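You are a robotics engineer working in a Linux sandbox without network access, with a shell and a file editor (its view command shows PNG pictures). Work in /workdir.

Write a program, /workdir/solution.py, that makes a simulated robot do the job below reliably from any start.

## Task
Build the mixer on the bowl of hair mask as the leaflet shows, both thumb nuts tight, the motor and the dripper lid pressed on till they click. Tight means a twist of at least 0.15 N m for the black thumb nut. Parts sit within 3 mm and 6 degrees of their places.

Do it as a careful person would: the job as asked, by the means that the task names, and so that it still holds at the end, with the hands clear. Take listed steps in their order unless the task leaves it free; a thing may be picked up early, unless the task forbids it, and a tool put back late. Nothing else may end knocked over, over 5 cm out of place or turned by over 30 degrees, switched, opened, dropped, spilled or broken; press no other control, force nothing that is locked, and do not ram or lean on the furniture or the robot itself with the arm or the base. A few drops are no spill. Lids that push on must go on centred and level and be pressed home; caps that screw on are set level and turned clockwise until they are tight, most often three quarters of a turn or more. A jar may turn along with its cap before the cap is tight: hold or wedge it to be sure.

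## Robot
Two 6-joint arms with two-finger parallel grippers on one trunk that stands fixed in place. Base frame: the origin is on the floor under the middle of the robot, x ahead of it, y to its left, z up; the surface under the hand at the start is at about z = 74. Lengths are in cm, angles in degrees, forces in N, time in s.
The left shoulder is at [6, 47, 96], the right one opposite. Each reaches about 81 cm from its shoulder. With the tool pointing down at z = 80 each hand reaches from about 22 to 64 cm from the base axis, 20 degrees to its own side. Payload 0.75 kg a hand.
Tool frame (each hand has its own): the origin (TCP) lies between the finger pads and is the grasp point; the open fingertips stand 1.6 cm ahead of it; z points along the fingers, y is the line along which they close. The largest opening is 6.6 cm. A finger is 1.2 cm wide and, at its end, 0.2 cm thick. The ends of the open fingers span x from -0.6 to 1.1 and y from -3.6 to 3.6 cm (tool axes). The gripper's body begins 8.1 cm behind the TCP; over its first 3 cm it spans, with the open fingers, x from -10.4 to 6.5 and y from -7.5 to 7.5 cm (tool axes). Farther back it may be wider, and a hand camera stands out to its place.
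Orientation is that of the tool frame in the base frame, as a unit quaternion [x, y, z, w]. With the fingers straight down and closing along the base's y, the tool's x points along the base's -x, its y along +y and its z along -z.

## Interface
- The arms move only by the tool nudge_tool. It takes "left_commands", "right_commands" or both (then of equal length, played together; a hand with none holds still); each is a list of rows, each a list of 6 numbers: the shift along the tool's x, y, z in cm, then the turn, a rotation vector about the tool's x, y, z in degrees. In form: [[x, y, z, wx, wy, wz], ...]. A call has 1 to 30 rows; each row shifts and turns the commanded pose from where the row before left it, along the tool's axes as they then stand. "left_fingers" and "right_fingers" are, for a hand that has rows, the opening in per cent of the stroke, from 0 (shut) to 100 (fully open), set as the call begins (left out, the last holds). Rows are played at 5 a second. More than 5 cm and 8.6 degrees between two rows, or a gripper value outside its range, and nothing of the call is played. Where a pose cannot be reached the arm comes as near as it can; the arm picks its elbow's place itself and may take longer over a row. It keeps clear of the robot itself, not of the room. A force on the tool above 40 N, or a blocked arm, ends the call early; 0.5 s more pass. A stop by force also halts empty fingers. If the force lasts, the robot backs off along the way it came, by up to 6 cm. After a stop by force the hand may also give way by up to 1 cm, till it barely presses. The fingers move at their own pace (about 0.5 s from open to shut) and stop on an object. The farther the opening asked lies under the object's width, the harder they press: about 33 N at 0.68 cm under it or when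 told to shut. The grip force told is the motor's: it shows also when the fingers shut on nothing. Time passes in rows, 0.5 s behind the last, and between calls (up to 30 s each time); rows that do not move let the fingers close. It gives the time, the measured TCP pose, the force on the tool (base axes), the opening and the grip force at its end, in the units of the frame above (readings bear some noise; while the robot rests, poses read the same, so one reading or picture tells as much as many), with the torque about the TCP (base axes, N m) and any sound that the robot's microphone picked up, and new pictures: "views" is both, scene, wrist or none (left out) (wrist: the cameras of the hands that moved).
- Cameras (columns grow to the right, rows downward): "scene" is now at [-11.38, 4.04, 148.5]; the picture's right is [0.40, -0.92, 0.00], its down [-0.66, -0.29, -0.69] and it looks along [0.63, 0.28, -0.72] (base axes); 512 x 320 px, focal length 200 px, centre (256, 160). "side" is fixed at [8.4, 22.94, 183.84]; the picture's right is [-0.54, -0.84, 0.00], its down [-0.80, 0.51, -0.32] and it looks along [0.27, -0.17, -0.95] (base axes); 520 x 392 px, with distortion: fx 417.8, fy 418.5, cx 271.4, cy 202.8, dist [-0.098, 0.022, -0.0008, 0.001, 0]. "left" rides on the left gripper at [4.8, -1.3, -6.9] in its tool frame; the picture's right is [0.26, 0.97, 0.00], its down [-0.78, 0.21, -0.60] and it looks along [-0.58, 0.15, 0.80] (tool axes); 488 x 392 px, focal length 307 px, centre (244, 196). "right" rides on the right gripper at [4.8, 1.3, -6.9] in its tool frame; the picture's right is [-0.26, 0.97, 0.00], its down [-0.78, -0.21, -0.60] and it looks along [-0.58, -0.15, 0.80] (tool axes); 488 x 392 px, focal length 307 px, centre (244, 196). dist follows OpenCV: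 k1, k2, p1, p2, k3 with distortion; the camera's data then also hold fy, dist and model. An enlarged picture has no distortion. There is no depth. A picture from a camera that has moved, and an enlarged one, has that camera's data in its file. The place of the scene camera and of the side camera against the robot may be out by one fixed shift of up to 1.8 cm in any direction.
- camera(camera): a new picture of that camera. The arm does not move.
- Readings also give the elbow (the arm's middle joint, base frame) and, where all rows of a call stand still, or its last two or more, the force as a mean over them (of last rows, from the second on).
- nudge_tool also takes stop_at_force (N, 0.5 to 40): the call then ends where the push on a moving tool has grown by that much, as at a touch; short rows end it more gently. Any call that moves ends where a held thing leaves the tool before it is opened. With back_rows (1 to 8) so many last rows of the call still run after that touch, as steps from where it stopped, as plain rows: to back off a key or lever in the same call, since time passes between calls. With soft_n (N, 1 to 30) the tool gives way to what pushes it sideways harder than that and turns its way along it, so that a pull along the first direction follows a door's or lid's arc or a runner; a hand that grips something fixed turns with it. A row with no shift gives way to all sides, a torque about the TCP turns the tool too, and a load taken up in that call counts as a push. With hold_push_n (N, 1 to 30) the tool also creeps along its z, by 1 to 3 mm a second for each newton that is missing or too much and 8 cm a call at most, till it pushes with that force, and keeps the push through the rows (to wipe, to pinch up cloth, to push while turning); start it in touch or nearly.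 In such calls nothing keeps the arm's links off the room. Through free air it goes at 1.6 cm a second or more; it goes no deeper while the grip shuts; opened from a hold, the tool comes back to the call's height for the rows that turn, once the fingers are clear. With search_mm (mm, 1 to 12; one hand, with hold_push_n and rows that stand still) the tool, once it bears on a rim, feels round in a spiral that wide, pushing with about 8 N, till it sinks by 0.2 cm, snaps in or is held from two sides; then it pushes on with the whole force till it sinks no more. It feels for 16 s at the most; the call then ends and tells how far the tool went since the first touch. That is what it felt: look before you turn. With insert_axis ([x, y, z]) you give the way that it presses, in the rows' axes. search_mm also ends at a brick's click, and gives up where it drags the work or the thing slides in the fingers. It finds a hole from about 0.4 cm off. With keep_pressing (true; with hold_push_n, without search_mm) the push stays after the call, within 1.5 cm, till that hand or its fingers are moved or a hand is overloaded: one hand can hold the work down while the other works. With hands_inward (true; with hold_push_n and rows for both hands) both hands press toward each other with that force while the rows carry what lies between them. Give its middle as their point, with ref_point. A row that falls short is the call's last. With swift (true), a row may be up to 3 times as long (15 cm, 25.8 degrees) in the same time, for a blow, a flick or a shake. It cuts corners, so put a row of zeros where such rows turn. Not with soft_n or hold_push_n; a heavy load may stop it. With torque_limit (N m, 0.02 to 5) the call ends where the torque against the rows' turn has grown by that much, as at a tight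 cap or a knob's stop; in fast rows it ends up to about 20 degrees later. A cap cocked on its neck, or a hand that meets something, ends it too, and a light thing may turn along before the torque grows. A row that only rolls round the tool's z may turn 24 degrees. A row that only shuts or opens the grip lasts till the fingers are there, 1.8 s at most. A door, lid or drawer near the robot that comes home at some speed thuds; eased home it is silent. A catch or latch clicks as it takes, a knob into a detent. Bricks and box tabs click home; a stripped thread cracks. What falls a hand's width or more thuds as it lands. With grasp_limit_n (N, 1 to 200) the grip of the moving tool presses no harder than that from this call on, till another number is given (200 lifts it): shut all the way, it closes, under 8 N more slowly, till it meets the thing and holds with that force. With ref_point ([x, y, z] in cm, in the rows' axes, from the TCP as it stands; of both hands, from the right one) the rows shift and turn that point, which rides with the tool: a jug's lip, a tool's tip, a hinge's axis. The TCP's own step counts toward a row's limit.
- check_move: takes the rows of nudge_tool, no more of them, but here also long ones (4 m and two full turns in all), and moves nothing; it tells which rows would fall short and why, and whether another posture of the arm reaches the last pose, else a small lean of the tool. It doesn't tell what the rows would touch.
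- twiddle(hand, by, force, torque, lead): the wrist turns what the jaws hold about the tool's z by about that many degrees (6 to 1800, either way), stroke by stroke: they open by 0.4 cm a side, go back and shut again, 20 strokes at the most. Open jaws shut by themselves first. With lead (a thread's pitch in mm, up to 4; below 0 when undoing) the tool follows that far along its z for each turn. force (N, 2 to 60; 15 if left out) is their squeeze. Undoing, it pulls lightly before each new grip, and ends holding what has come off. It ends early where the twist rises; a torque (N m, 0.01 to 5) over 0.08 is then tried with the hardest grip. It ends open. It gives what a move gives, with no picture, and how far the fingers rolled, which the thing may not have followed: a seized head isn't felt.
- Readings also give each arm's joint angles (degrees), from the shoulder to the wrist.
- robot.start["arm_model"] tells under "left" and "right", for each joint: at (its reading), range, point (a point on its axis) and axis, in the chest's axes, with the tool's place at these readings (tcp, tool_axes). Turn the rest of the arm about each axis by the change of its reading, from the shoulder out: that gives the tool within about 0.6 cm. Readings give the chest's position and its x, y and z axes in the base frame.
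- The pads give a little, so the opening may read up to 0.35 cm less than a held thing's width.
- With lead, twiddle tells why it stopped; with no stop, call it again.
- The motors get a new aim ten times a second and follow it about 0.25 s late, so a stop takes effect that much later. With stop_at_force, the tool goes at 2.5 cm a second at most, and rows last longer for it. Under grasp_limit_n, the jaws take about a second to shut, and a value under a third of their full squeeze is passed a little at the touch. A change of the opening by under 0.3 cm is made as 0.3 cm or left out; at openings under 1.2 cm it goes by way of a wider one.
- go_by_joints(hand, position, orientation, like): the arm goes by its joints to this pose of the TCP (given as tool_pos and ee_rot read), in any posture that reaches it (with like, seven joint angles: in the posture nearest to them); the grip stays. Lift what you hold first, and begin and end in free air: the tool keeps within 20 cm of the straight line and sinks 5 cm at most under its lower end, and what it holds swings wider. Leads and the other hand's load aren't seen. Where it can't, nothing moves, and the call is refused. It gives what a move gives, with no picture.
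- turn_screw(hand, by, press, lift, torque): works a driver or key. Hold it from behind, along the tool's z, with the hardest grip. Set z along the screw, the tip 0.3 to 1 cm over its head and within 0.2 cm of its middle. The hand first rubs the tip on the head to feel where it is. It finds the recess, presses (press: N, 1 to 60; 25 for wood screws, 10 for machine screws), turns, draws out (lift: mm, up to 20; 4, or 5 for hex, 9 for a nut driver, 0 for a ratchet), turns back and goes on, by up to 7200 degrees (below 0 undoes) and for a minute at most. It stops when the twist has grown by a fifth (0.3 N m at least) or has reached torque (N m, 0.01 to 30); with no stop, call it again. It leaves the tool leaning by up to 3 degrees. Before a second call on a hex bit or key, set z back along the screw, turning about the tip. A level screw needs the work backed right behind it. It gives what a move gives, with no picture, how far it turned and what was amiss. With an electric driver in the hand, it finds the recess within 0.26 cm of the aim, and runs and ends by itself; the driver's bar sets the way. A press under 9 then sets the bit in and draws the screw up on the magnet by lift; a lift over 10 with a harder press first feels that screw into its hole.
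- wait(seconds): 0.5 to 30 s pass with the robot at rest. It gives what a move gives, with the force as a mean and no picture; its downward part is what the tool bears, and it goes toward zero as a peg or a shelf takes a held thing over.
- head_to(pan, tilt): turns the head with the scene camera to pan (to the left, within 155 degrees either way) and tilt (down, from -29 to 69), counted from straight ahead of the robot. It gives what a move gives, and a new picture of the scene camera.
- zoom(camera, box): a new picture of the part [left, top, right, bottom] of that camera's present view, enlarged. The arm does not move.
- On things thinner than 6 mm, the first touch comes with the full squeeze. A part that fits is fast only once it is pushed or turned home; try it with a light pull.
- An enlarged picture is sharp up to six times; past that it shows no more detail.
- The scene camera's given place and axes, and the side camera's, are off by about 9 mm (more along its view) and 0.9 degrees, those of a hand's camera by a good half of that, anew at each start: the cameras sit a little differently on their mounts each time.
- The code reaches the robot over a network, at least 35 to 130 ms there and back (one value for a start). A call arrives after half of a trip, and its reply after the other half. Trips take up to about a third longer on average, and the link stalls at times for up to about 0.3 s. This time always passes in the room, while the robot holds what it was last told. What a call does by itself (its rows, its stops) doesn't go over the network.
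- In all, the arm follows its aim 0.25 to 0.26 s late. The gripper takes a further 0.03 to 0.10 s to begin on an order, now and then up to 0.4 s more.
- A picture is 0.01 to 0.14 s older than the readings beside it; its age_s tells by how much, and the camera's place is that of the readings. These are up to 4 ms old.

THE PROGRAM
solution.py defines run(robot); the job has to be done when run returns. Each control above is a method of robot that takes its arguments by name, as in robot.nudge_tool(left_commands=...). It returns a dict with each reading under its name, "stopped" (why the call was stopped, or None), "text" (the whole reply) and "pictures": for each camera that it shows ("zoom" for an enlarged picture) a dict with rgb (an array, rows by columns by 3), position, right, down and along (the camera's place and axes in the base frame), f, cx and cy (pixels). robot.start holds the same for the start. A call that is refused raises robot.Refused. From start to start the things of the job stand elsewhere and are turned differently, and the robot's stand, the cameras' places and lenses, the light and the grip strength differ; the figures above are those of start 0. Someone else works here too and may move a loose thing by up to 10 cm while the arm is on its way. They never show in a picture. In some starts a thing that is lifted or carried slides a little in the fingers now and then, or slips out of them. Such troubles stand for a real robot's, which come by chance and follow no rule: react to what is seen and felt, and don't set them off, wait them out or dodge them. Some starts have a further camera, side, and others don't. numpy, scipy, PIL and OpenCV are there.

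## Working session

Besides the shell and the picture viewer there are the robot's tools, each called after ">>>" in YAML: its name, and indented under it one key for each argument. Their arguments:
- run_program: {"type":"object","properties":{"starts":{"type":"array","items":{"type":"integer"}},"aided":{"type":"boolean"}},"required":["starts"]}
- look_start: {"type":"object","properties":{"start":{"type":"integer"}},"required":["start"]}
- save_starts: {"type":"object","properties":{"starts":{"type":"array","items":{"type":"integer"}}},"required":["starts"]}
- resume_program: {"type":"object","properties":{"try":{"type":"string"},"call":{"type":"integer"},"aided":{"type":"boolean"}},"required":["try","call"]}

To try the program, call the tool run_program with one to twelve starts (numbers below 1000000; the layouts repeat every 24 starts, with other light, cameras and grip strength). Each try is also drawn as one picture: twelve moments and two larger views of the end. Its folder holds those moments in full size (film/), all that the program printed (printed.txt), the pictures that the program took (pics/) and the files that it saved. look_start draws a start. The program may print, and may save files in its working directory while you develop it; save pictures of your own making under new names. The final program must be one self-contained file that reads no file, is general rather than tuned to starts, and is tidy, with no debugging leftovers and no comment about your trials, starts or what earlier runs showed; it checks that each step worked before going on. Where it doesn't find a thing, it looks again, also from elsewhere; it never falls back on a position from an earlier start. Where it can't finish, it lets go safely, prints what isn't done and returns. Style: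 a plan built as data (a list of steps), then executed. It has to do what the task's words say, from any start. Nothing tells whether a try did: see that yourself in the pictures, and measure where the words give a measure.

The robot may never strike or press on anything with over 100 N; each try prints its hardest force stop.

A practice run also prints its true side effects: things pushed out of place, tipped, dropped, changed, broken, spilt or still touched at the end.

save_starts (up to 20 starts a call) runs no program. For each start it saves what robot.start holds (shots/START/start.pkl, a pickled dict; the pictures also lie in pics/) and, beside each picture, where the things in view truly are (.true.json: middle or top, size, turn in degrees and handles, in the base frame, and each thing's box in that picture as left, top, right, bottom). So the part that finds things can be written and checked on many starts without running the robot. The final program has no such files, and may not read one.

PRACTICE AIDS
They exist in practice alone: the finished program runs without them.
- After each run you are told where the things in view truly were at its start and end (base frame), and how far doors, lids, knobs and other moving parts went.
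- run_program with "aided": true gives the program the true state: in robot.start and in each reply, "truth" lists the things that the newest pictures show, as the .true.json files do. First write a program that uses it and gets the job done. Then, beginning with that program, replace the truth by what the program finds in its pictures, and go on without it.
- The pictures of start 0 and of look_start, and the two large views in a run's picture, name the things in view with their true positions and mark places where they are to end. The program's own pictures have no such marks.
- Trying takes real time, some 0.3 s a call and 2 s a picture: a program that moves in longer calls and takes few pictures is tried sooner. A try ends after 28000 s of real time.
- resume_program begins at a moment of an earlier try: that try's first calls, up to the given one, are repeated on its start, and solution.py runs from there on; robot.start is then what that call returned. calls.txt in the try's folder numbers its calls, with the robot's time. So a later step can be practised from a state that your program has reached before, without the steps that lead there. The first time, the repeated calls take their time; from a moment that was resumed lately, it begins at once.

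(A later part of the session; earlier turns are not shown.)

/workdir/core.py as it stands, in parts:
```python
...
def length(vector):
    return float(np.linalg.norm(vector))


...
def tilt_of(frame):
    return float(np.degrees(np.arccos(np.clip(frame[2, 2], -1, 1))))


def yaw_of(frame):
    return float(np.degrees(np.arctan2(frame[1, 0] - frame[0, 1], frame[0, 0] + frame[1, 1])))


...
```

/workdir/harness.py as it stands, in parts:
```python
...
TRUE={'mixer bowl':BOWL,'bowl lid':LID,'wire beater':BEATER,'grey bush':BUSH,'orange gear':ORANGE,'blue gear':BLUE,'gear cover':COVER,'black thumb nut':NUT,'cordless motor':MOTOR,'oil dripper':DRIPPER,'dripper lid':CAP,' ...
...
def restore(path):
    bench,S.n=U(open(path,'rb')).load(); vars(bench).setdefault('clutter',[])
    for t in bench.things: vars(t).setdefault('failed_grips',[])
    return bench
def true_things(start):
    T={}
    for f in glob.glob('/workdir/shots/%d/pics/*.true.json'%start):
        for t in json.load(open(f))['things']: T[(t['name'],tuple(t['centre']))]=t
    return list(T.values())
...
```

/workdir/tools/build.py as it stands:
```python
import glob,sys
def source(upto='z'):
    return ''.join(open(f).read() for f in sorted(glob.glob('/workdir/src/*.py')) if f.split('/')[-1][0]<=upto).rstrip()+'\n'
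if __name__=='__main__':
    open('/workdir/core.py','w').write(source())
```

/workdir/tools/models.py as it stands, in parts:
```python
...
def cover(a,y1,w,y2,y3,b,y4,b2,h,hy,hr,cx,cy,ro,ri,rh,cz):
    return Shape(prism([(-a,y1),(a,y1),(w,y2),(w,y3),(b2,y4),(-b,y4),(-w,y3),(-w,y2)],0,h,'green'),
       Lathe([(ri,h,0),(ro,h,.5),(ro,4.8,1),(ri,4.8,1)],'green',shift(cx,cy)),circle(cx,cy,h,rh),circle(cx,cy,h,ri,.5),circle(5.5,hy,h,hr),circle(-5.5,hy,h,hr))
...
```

```bash
cd /workdir && cat src/m_job.py
```

```text
# ---------------------------------------------------------------- the job


def stud_strain(bench, frame):
    """How awkward it is to turn the nuts, were the bowl at this frame."""
    tools = np.array([[frame @ shift(*xy, z) @ turn(1, 180) for z in (15, 19.5)] for xy in STUDS])
    return np.min([strain(arm.solve(tools) * (1, 1, 1, 1, 1, 0)).max(1) for arm in bench.arms], 0).max()


def draw_bowl_near(bench, step):
    """Where the hands can't get straight over the nuts, draws the bowl nearer by its rim."""
    bowl = bench.bowl
    for _ in range(3):
        if stud_strain(bench, bowl.frame) < 0.4:
            return
        bench.inspect(bench.left, bowl)
        others = [t.body for t in bench.things if t.root is not bowl]
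        wall = np.array([(*xy, z, 0.3) for radius, z in ((6.1, 0.4), (6.5, 2.5), (7, 5), (7.5, 8.5)) for xy in ring(radius, 48)])
        options = []
        for way in (shift(x, y) for x in np.arange(-20, 0.1, 1.0) for y in np.arange(-10, 14.1, 1.0)):
            if (way @ bowl.frame)[0, 3] > 37 and stud_strain(bench, shift(0.7, -0.7) @ way @ bowl.frame) < 0.3:
                sweep = np.array([shift(*share * way[:3, 3]) @ bowl.frame for share in (0.25, 0.5, 0.75, 1)])
                room = room_for(spread_balls(sweep, wall), others, 2.0).min()
                options += [(length(way[:3, 3]) - 1.5 * room, way)] * bool(room > 0.3)
        if not options:
            raise Mishap("there is no room to draw the bowl nearer")
        way = min(options, key=lambda option: option[0])[1]
        side = turn(2, np.degrees(np.arctan2(way[1, 3], way[0, 3])) - yaw_of(bowl.frame)) @ shift(7.5, 0, 8.4)
        holds = inverse(np.array([side @ turn(1, 180 + lean) @ turn(2, np.array([90, -90])) for lean in (6, 13, 20)]))
        onward = reach_costs(bench, bench.left, bowl, holds, np.full(3, 1.2), way @ bowl.frame, 1.0)
        arm, hold, width = easiest(bench, bowl, Grips(holds, np.full(3, 1.2), np.array([0, 0.4, 1.0])), onward)
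        reach_for(bench, arm, bowl, hold, width)
        arm.fingers(0)
        start = arm.frame
        arm.glide(way @ start, 0.12, free=False)
        bowl.local = shift(*(arm.frame - start)[:2, 3]) @ bowl.local
        bowl.loosen((0.5, 0.5, 0.01), (0.01, 0.01, 8))
        arm.relax()
        withdraw(arm, opening(width))
        bench.inspect(arm, bowl, 2)
    if stud_strain(bench, bowl.frame) >= 0.4:
        raise Mishap("the bowl stays too far away")


def bring(bench, thing, step):
    """Takes a part from where it lies to the hand that can fit it. Gives that arm and the seat."""
    ways = Ways(bench, thing, step)
    for _ in range(8):
        arm = next((arm for arm in bench.arms if arm.load), None)
        if arm is None:
            arm = bench.left if thing.centre[1] > 3 else bench.right
            bench.park(arm.mate)
            if thing.parent is None:
                identify(bench, arm, thing)
            else:
                bench.inspect(arm, thing, 2)
            lift = max(thing.kind.lift, step.entry + 0.5 if thing.parent else 0)
            grip = ways.first_grip(lift)
            if grip is None:
                fetch_nearer(bench, thing)
                continue
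            arm, hold, width = grip
            pick(bench, arm, thing, hold, width, lift)
        move, target = ways.next_move(arm)
        if move == "fit":
            return arm, target
        {"stage": stage, "pass": hand_over}[move](bench, arm, target)
    raise Mishap(f"the {thing.kind.name} does not get to its place")


def mount(bench, step):
    """Fetches a part and puts it on its seat."""
    spare = [thing for thing in bench.all(step.kind) if thing not in bench.fitted.values()]
    thing = min(spare, key=lambda t: (t.parent is None, t.missing, t.tries, length(t.centre - bench.bowl.centre)))
    thing.tries += 1
    if thing.missing:
        search(bench, thing)
    if not any(arm.load for arm in bench.arms):
        bench.park(bench.right)
        bench.inspect(bench.left, bench.fitted[step.base])
    arm, thing.seat = bring(bench, thing, step)
    descent = Descent(bench, arm, step, thing.seat)
    bench.park(arm.mate)
    bench.travel(arm, arm.solve(descent.tool(step.entry + 2)))
    step.finish(descent)
    check_seat(bench, arm, thing, step.proud)
    bench.fitted[step.name] = thing
    if step.kind is LID and thing.seat[0, 0] < 0:
        bench.fitted["beater 1"], bench.fitted["beater 2"] = bench.fitted["beater 2"], bench.fitted["beater 1"]


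@dataclass
class Step:
    name: str
    action: object
    base: str = "bowl"    # the fitted part that carries the new one, or that the step works on
    kind: Kind = None
    seats: tuple = ()     # the new part's frame in its base's; either one where there are two
    entry: float = 0.0    # how far above its seat it first may touch
    finish: object = lay
    proud: float = 0.0    # how far above its seat it may stay for now
    slant: float = 110    # the greatest angle between the hand and the part's axis
    guide: str = ""       # the shaft that it slides down on
    slides: float = 0.0   # from how far above its seat it slides home by itself
    tries: int = 8
    vital: bool = True    # the work can't go on without it


PLAN = [
    Step("survey of the bench", survey, tries=3),
    Step("bowl within reach", draw_bowl_near, tries=1, vital=False),
    *[Step(f"beater {n}", mount, "bowl", BEATER, (shift(*xy, 1.3),), 2.5) for n, xy in enumerate(SHAFTS, 1)],
    Step("bowl within reach, with the beaters out of its way", draw_bowl_near, tries=3, vital=False),
    Step("lid", mount, "bowl", LID, (shift(z=9.3), shift(z=9.3) @ turn(2, 180)), 3.8),
    *[Step(f"bush {n}", mount, "lid", BUSH, (shift(*xy, -0.49),), 3.0, guide=f"beater {n}") for n, xy in enumerate(SHAFTS, 1)],
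    *[Step(f"orange gear {n}", mount, "lid", ORANGE, (shift(*xy, 0.91),), 1.6, guide=f"beater {n}") for n, xy in enumerate(SHAFTS, 1)],
    Step("blue gear", mount, "lid", BLUE, (shift(*DRIVE, 0.9),), 2.4),
    Step("cover", mount, "lid", COVER, (shift(),), 4.2, proud=0.1),
    Step("thumb nut 1", mount, "lid", NUT, (shift(*STUDS[0], 3.26),), 0.9, start_nut, THREAD, 5),
    Step("thumb nut 1 tight", tighten_nut, "thumb nut 1", tries=4),
    Step("thumb nut 2", mount, "lid", NUT, (shift(*STUDS[1], 3.26),), 0.9, start_nut, THREAD, 5),
    Step("thumb nut 2 tight", tighten_nut, "thumb nut 2", tries=4),
    Step("thumb nut 1 still tight", tighten_nut, "thumb nut 1", tries=3, vital=False),
    Step("lid square on the bowl", square_lid, "cover", tries=2, vital=False),
    Step("motor", mount, "cover", MOTOR, (shift(*DRIVE, 3.26),), 1.6, snap_on, 0.2, 50),
    Step("motor clicked", press_home, "motor", tries=2, vital=False),
    Step("dripper", mount, "lid", DRIPPER, (shift(*SPOUT, -1.2),), 1.2),
    Step("dripper lid", mount, "dripper", CAP, (shift(z=5.7),), 0.5, snap_on, 0.2, 50),
    Step("dripper lid clicked", press_home, "dripper lid", tries=2, vital=False),
    Step("drip pin", mount, "dripper lid", PIN, (shift(z=1.5 - 5.52),), 5.6, slant=95, slides=3.3),
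    Step("lid still square", square_lid, "motor", tries=2, vital=False),
]


def lose(bench, thing):
    """Gives a thing up as missing, unless others ride on it that would hide it."""
    if all(t.parent is not thing or t.kind is BEATER for t in bench.things):
        fallen = shift(z=TABLE_Z - carry(thing.frame, thing.kind.shape.hull)[:, 2].min()) @ thing.frame
        thing.false_places.append(fallen[:2, 3])
        thing.attach(None, fallen, doubt(1.0, 10.0))
        thing.missing = True
        for name in [name for name, fitted in bench.fitted.items() if fitted is thing is not bench.bowl]:
            del bench.fitted[name]
            bench.done.discard(name)


def back_off(bench, arm):
    """Takes a hand out of a tight place, upward or backward."""
    for _ in range(2):
        ways = np.array([arm.joints, arm.raised(arm.joints, 4), arm.solve(arm.frame @ shift(z=-4))])
        halves = bench.clearance(arm, (ways + arm.joints) / 2, limit=1.5)
        room = np.where(np.isfinite(strain(ways)), bench.clearance(arm, ways, limit=1.5) + halves, -np.inf)
        if room.argmax():
            arm.follow([ways[room.argmax()]], 0.3, free=False)


def recover(bench, mishap, start_anew):
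    """Gets the hands clear after a mishap, and finds again what was lost."""
    for arm in sorted(bench.arms, key=lambda arm: bool(arm.load)):
        thing = arm.load
        if thing:
            arm.fingers(0)
            if arm.gap < 0.2:
                let_go(arm, opening(arm.width))
                lose(bench, thing)
        back_off(bench, arm)
    for arm in bench.arms:
        if arm.load and start_anew:
            with suppress(Mishap):
                put_down(bench, arm)
    lost = mishap.thing if isinstance(mishap, Lost) and mishap.thing.parent not in bench.arms else None
    if lost and lost.root is not bench.bowl:
        lose(bench, lost)
    if lost or start_anew or any(thing.missing for thing in bench.things):
        view = overlook(bench)
        if not follow_bowl(bench, view) and lost and not lost.missing:
            lose(bench, lost)
        review(bench, bench.head, view)
    if bench.bowl.missing:
        search(bench, bench.bowl)


def execute(bench, plan):
    """Works through the plan, always at the first step that isn't done. Gives the names of the steps that failed."""
    setbacks, passed_over = Counter(), []
    while todo := [step for step in plan if step.name not in bench.done and step.name not in passed_over]:
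        step = todo[0]
        try:
            step.action(bench, step)
            bench.done.add(step.name)
        except (Mishap, bench.robot.Refused) as mishap:
            print(f"{step.name}: {mishap}")
            setbacks[step.name] += 1
            with suppress(Mishap, bench.robot.Refused):
                recover(bench, mishap, setbacks[step.name] % 3 == 0)
            if setbacks[step.name] >= step.tries:
                if step.vital:
                    break
                passed_over.append(step.name)
    return [step.name for step in plan if step.name not in bench.done]


def run(robot):
    bench = Bench(robot)
    undone = execute(bench, PLAN)
    for arm in bench.arms:
        with suppress(Mishap, robot.Refused):
            if arm.load:
                put_down(bench, arm)
            bench.park(arm)
    print("Not done: " + ", ".join(undone) if undone else "The mixer is built.")
```

```bash
cd /workdir && cat v/id1.txt | cut -c1-200 | tail -40; echo; cat v/id2.txt | cut -c1-200 | tail -30; cat tools/mis.sh tools/seg.sh; ls runs | tail -30
```

```text
041_start25 68 beater true 0 old 0 0.02 new -99 0.00
041_start25 274 orange gear true 0 old 0 0.03 new -99 0.00
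041_start25 345 blue gear true 31 old 105 -0.44 new 32 0.13
041_start25 369 blue gear true 31 old 117 -0.33 new 31 0.05
041_start25 468 blue gear true 31 old 129 0.21 new 31 0.08
041_start27 87 beater true 0 old 0 -0.54 new -99 0.00
041_start29 67 beater true 0 old 0 0.04 new -99 0.00
041_start29 1276 drip pin true 84 old 113 74.15 new 91 74.85
041_start30 223 bush true 0 old 12 0.02 new -99 0.00
041_start32 84 beater true 0 old 0 0.02 new -99 0.00
041_start32 512 thumb nut true 180 old 2 -0.78 new -99 0.00
041_start33 82 beater true 0 old 0 0.02 new -99 0.00
041_start33 221 bush true 0 old 15 -0.45 new 15 0.11
041_start33 259 bush true 0 old 10 0.05 new 10 0.06
041_start33 1124 drip pin true 90 old 101 -0.92 new -99 0.00
040_start24 85 beater true 0 old 0 0.08 new -99 0.00
040_start24 212 bush true 0 old 6 0.08 new 7 0.07
040_start26 83 beater true 0 old 0 0.07 new 7 0.03

041_start34 83 beater true 0 old 0 0.08 new -99 0.00
041_start34 1430 drip pin true 90 old 90 72.50 new -99 0.00
041_start35 89 beater true 0 old 0 0.04 new -99 0.00
041_start35 299 orange gear true 0 old 0 -0.03 new -99 0.00
041_start35 459 thumb nut true 180 old 177 0.07 new 5 -0.35
041_start36 389 orange gear true 0 old 0 0.10 new -99 0.00
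041_start37 73 beater true 0 old 0 0.10 new -99 0.00
041_start37 206 bush true 0 old 10 0.11 new 4 -0.07
041_start37 247 bush true 0 old 12 0.15 new 12 0.16
041_start38 65 beater true 0 old 0 -0.06 new -99 0.00
041_start39 86 beater true 0 old 0 0.00 new -99 0.00
041_start39 1029 drip pin true 0 old 15 -0.16 new -99 0.00
041_start39 1079 drip pin true 0 old 0 0.03 new 18 -0.24
040_start28 83 beater true 0 old 0 0.01 new -99 0.00
040_start31 84 beater true 0 old 0 0.11 new -99 0.00
#!/bin/bash
for d in /workdir/runs/$1_start*; do echo "== ${d##*_}: $(grep CHECKPOINT $d/log.txt | tail -1 | cut -c1-90)"; grep -e MISHAP -e Traceback $d/log.txt | sed 's/MISHAP //; s/is not where it was thought to be/LOST/; s/ the / /g' | awk '{n=$1; $1=""; if($0==p){c++} else {if(p)printf "%s%s%s;", pn, p, (c>1?" x"c:""); p=$0; pn=n; c=1}} END{printf "%s%s%s\n", pn, p, (c>1?" x"c:"")}' | cut -c1-${W:-900}; done
#!/bin/bash
# seg.sh run start from to
grep -v -e "m fingers" -e "stops so far" /workdir/runs/$1_start$2/log.txt | awk -v a=$3 -v b=$4 '$1>=a && $1<=b' | cut -c1-${W:-170}
038_start0
038_start3
039_start24
039_start25
039_start26
039_start27
039_start28
039_start29
039_start30
039_start31
039_start32
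039_start33
039_start34
039_start35
040_start24
040_start26
040_start28
040_start31
041_start25
041_start27
041_start29
041_start30
041_start32
041_start33
041_start34
041_start35
041_start36
041_start37
041_start38
041_start39
```

```bash
cd /workdir && python3 - <<'E'
from harness import *
for s in range(20):
    T=true_things(s)
    print(s,[(t['name'].split()[-1],[round(c) for c in t['centre'][:2]],t['tilt'],round(min(length(np.subtract(t['centre'][:2],(6,y))) for y in(47,-47)))) for t in T if t['name'] in TRUE and min(length(np.subtract(t['centre'][:2],(6,y))) for y in(47,-47))>65])
E
```

```text
0 [('dripper', [58, 2], 0, 68)]
1 [('dripper', [56, 4], 0, 66)]
2 []
3 []
4 [('lid', [61, -12], 0, 66)]
5 [('dripper', [57, -1], 0, 68)]
6 [('dripper', [62, 0], 68, 73)]
7 [('dripper', [53, 2], 0, 65), ('nut', [61, -6], 4, 68)]
8 [('dripper', [58, -7], 0, 66), ('nut', [69, -10], 180, 73)]
9 [('nut', [64, -14], 180, 66)]
10 [('dripper', [63, -3], 0, 72)]
11 [('nut', [65, -9], 180, 70)]
12 [('dripper', [69, -15], 68, 71), ('nut', [63, -8], 0, 69), ('nut', [70, -29], 180, 66)]
13 [('nut', [58, 6], 180, 66), ('lid', [57, -6], 0, 65)]
14 [('dripper', [57, 6], 67, 65), ('lid', [60, -8], 0, 67)]
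15 [('dripper', [59, -8], 0, 65)]
16 [('dripper', [60, 8], 0, 67), ('nut', [64, -7], 180, 71), ('lid', [54, -2], 0, 66)]
17 [('gear', [60, -8], 26, 66), ('dripper', [57, 2], 0, 68)]
18 [('dripper', [58, 1], 0, 69)]
19 [('gear', [66, -18], 15, 67), ('lid', [70, -25], 0, 68)]
```

```bash
cd /workdir && ls shots/8/pics; python3 - <<'E'
from harness import *
for t in true_things(8): print(t['name'],t['centre'],t.get('yaw'),t.get('tilt'))
b=restore('/workdir/runs/041_start32/ck/cover.pkl')
for t in b.things: print(t.kind.name,t.centre,t.missing,round(yaw_of(t.frame)),round(tilt_of(t.frame)))
print(b.right.errors,b.right.parent.local)
E
```

```text
000_left.json
000_left.png
000_left.true.json
000_right.json
000_right.png
000_right.true.json
000_scene.json
000_scene.png
000_scene.true.json
000_side.json
000_side.png
000_side.true.json
mixer bowl [56.7, 18.2, 78.4] 8.0 0
wire beater [33.0, 62.7, 79.2] 38.0 0
grey bush [43.7, 57.8, 75.5] -114.0 0
orange gear [38.4, 7.9, 75.4] 175.0 16
wire beater [60.8, 47.3, 80.0] 90.0 0
grey bush [39.0, 59.8, 75.5] 163.0 0
orange gear [35.8, -0.9, 75.6] -44.0 0
bowl lid [58.7, 65.5, 77.5] -118.0 0
blue gear [34.2, -15.5, 76.1] 156.0 0
gear cover [48.2, -1.0, 77.2] -90.0 0
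oil dripper [58.2, -7.3, 77.9] -97.0 0
red drip pin [60.5, -12.5, 78.7] -90.0 0
black thumb nut [38.1, -25.2, 75.0] -170.0 180
black thumb nut [69.1, -10.3, 75.0] 104.0 180
cordless motor [47.5, -10.7, 77.0] 71.0 90
dripper lid [57.9, -18.3, 75.5] -53.0 0
board with holders [48.53 -6.   77.3 ] False -90 0
board with pegs [51.55 60.   75.32] False -89 0
leaflet [85.75 33.47 87.25] False -15 0
bowl [49.95 22.   78.44] False 5 0
lid [49.96 22.03 84.79] False -176 0
cover [49.99 20.31 85.77] False -177 1
motor [ 46.46 -10.28  77.04] False -18 91
dripper [57.02 -6.77 77.9 ] False 0 0
orange gear [47.76 21.87 85.09] False 35 0
orange gear [52.07 22.13 85.07] False 50 0
blue gear [49.04 18.28 85.58] False 139 0
drip pin [ 59.17 -11.96  78.4 ] False -90 0
dripper lid [ 56.75 -17.76  75.57] False 0 1
thumb nut [ 36.77 -24.33  75.  ] False 0 0
thumb nut [ 36.77 -24.33  75.  ] False 0 0
bush [52.19 22.13 83.6 ] False -71 0
bush [47.77 21.84 83.64] False -11 0
beater [52.21 22.13 80.56] False -170 1
beater [47.8  21.79 80.58] False -25 0
[-0.4   0.43 -0.19  1.73  1.64  1.43] [[  1.     0.     0.     5.7 ]
 [ -0.     1.    -0.01 -46.95]
 [ -0.     0.01   1.    96.07]
 [  0.     0.     0.     1.  ]]
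```

View /workdir/shots/8/pics/000_scene.png

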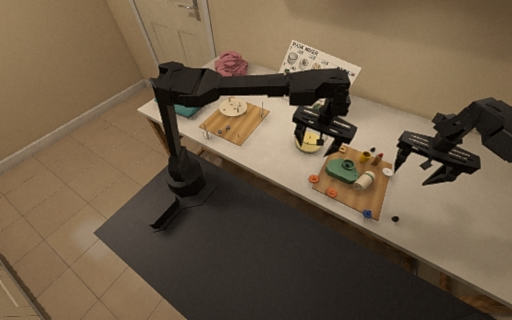

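```bash
cd /workdir && python3 tools/build.py && cat solution.py
```

```text
import sys; sys.path.insert(0,'/workdir')
from harness import *
def run(robot): core.run(Spy(robot))
```

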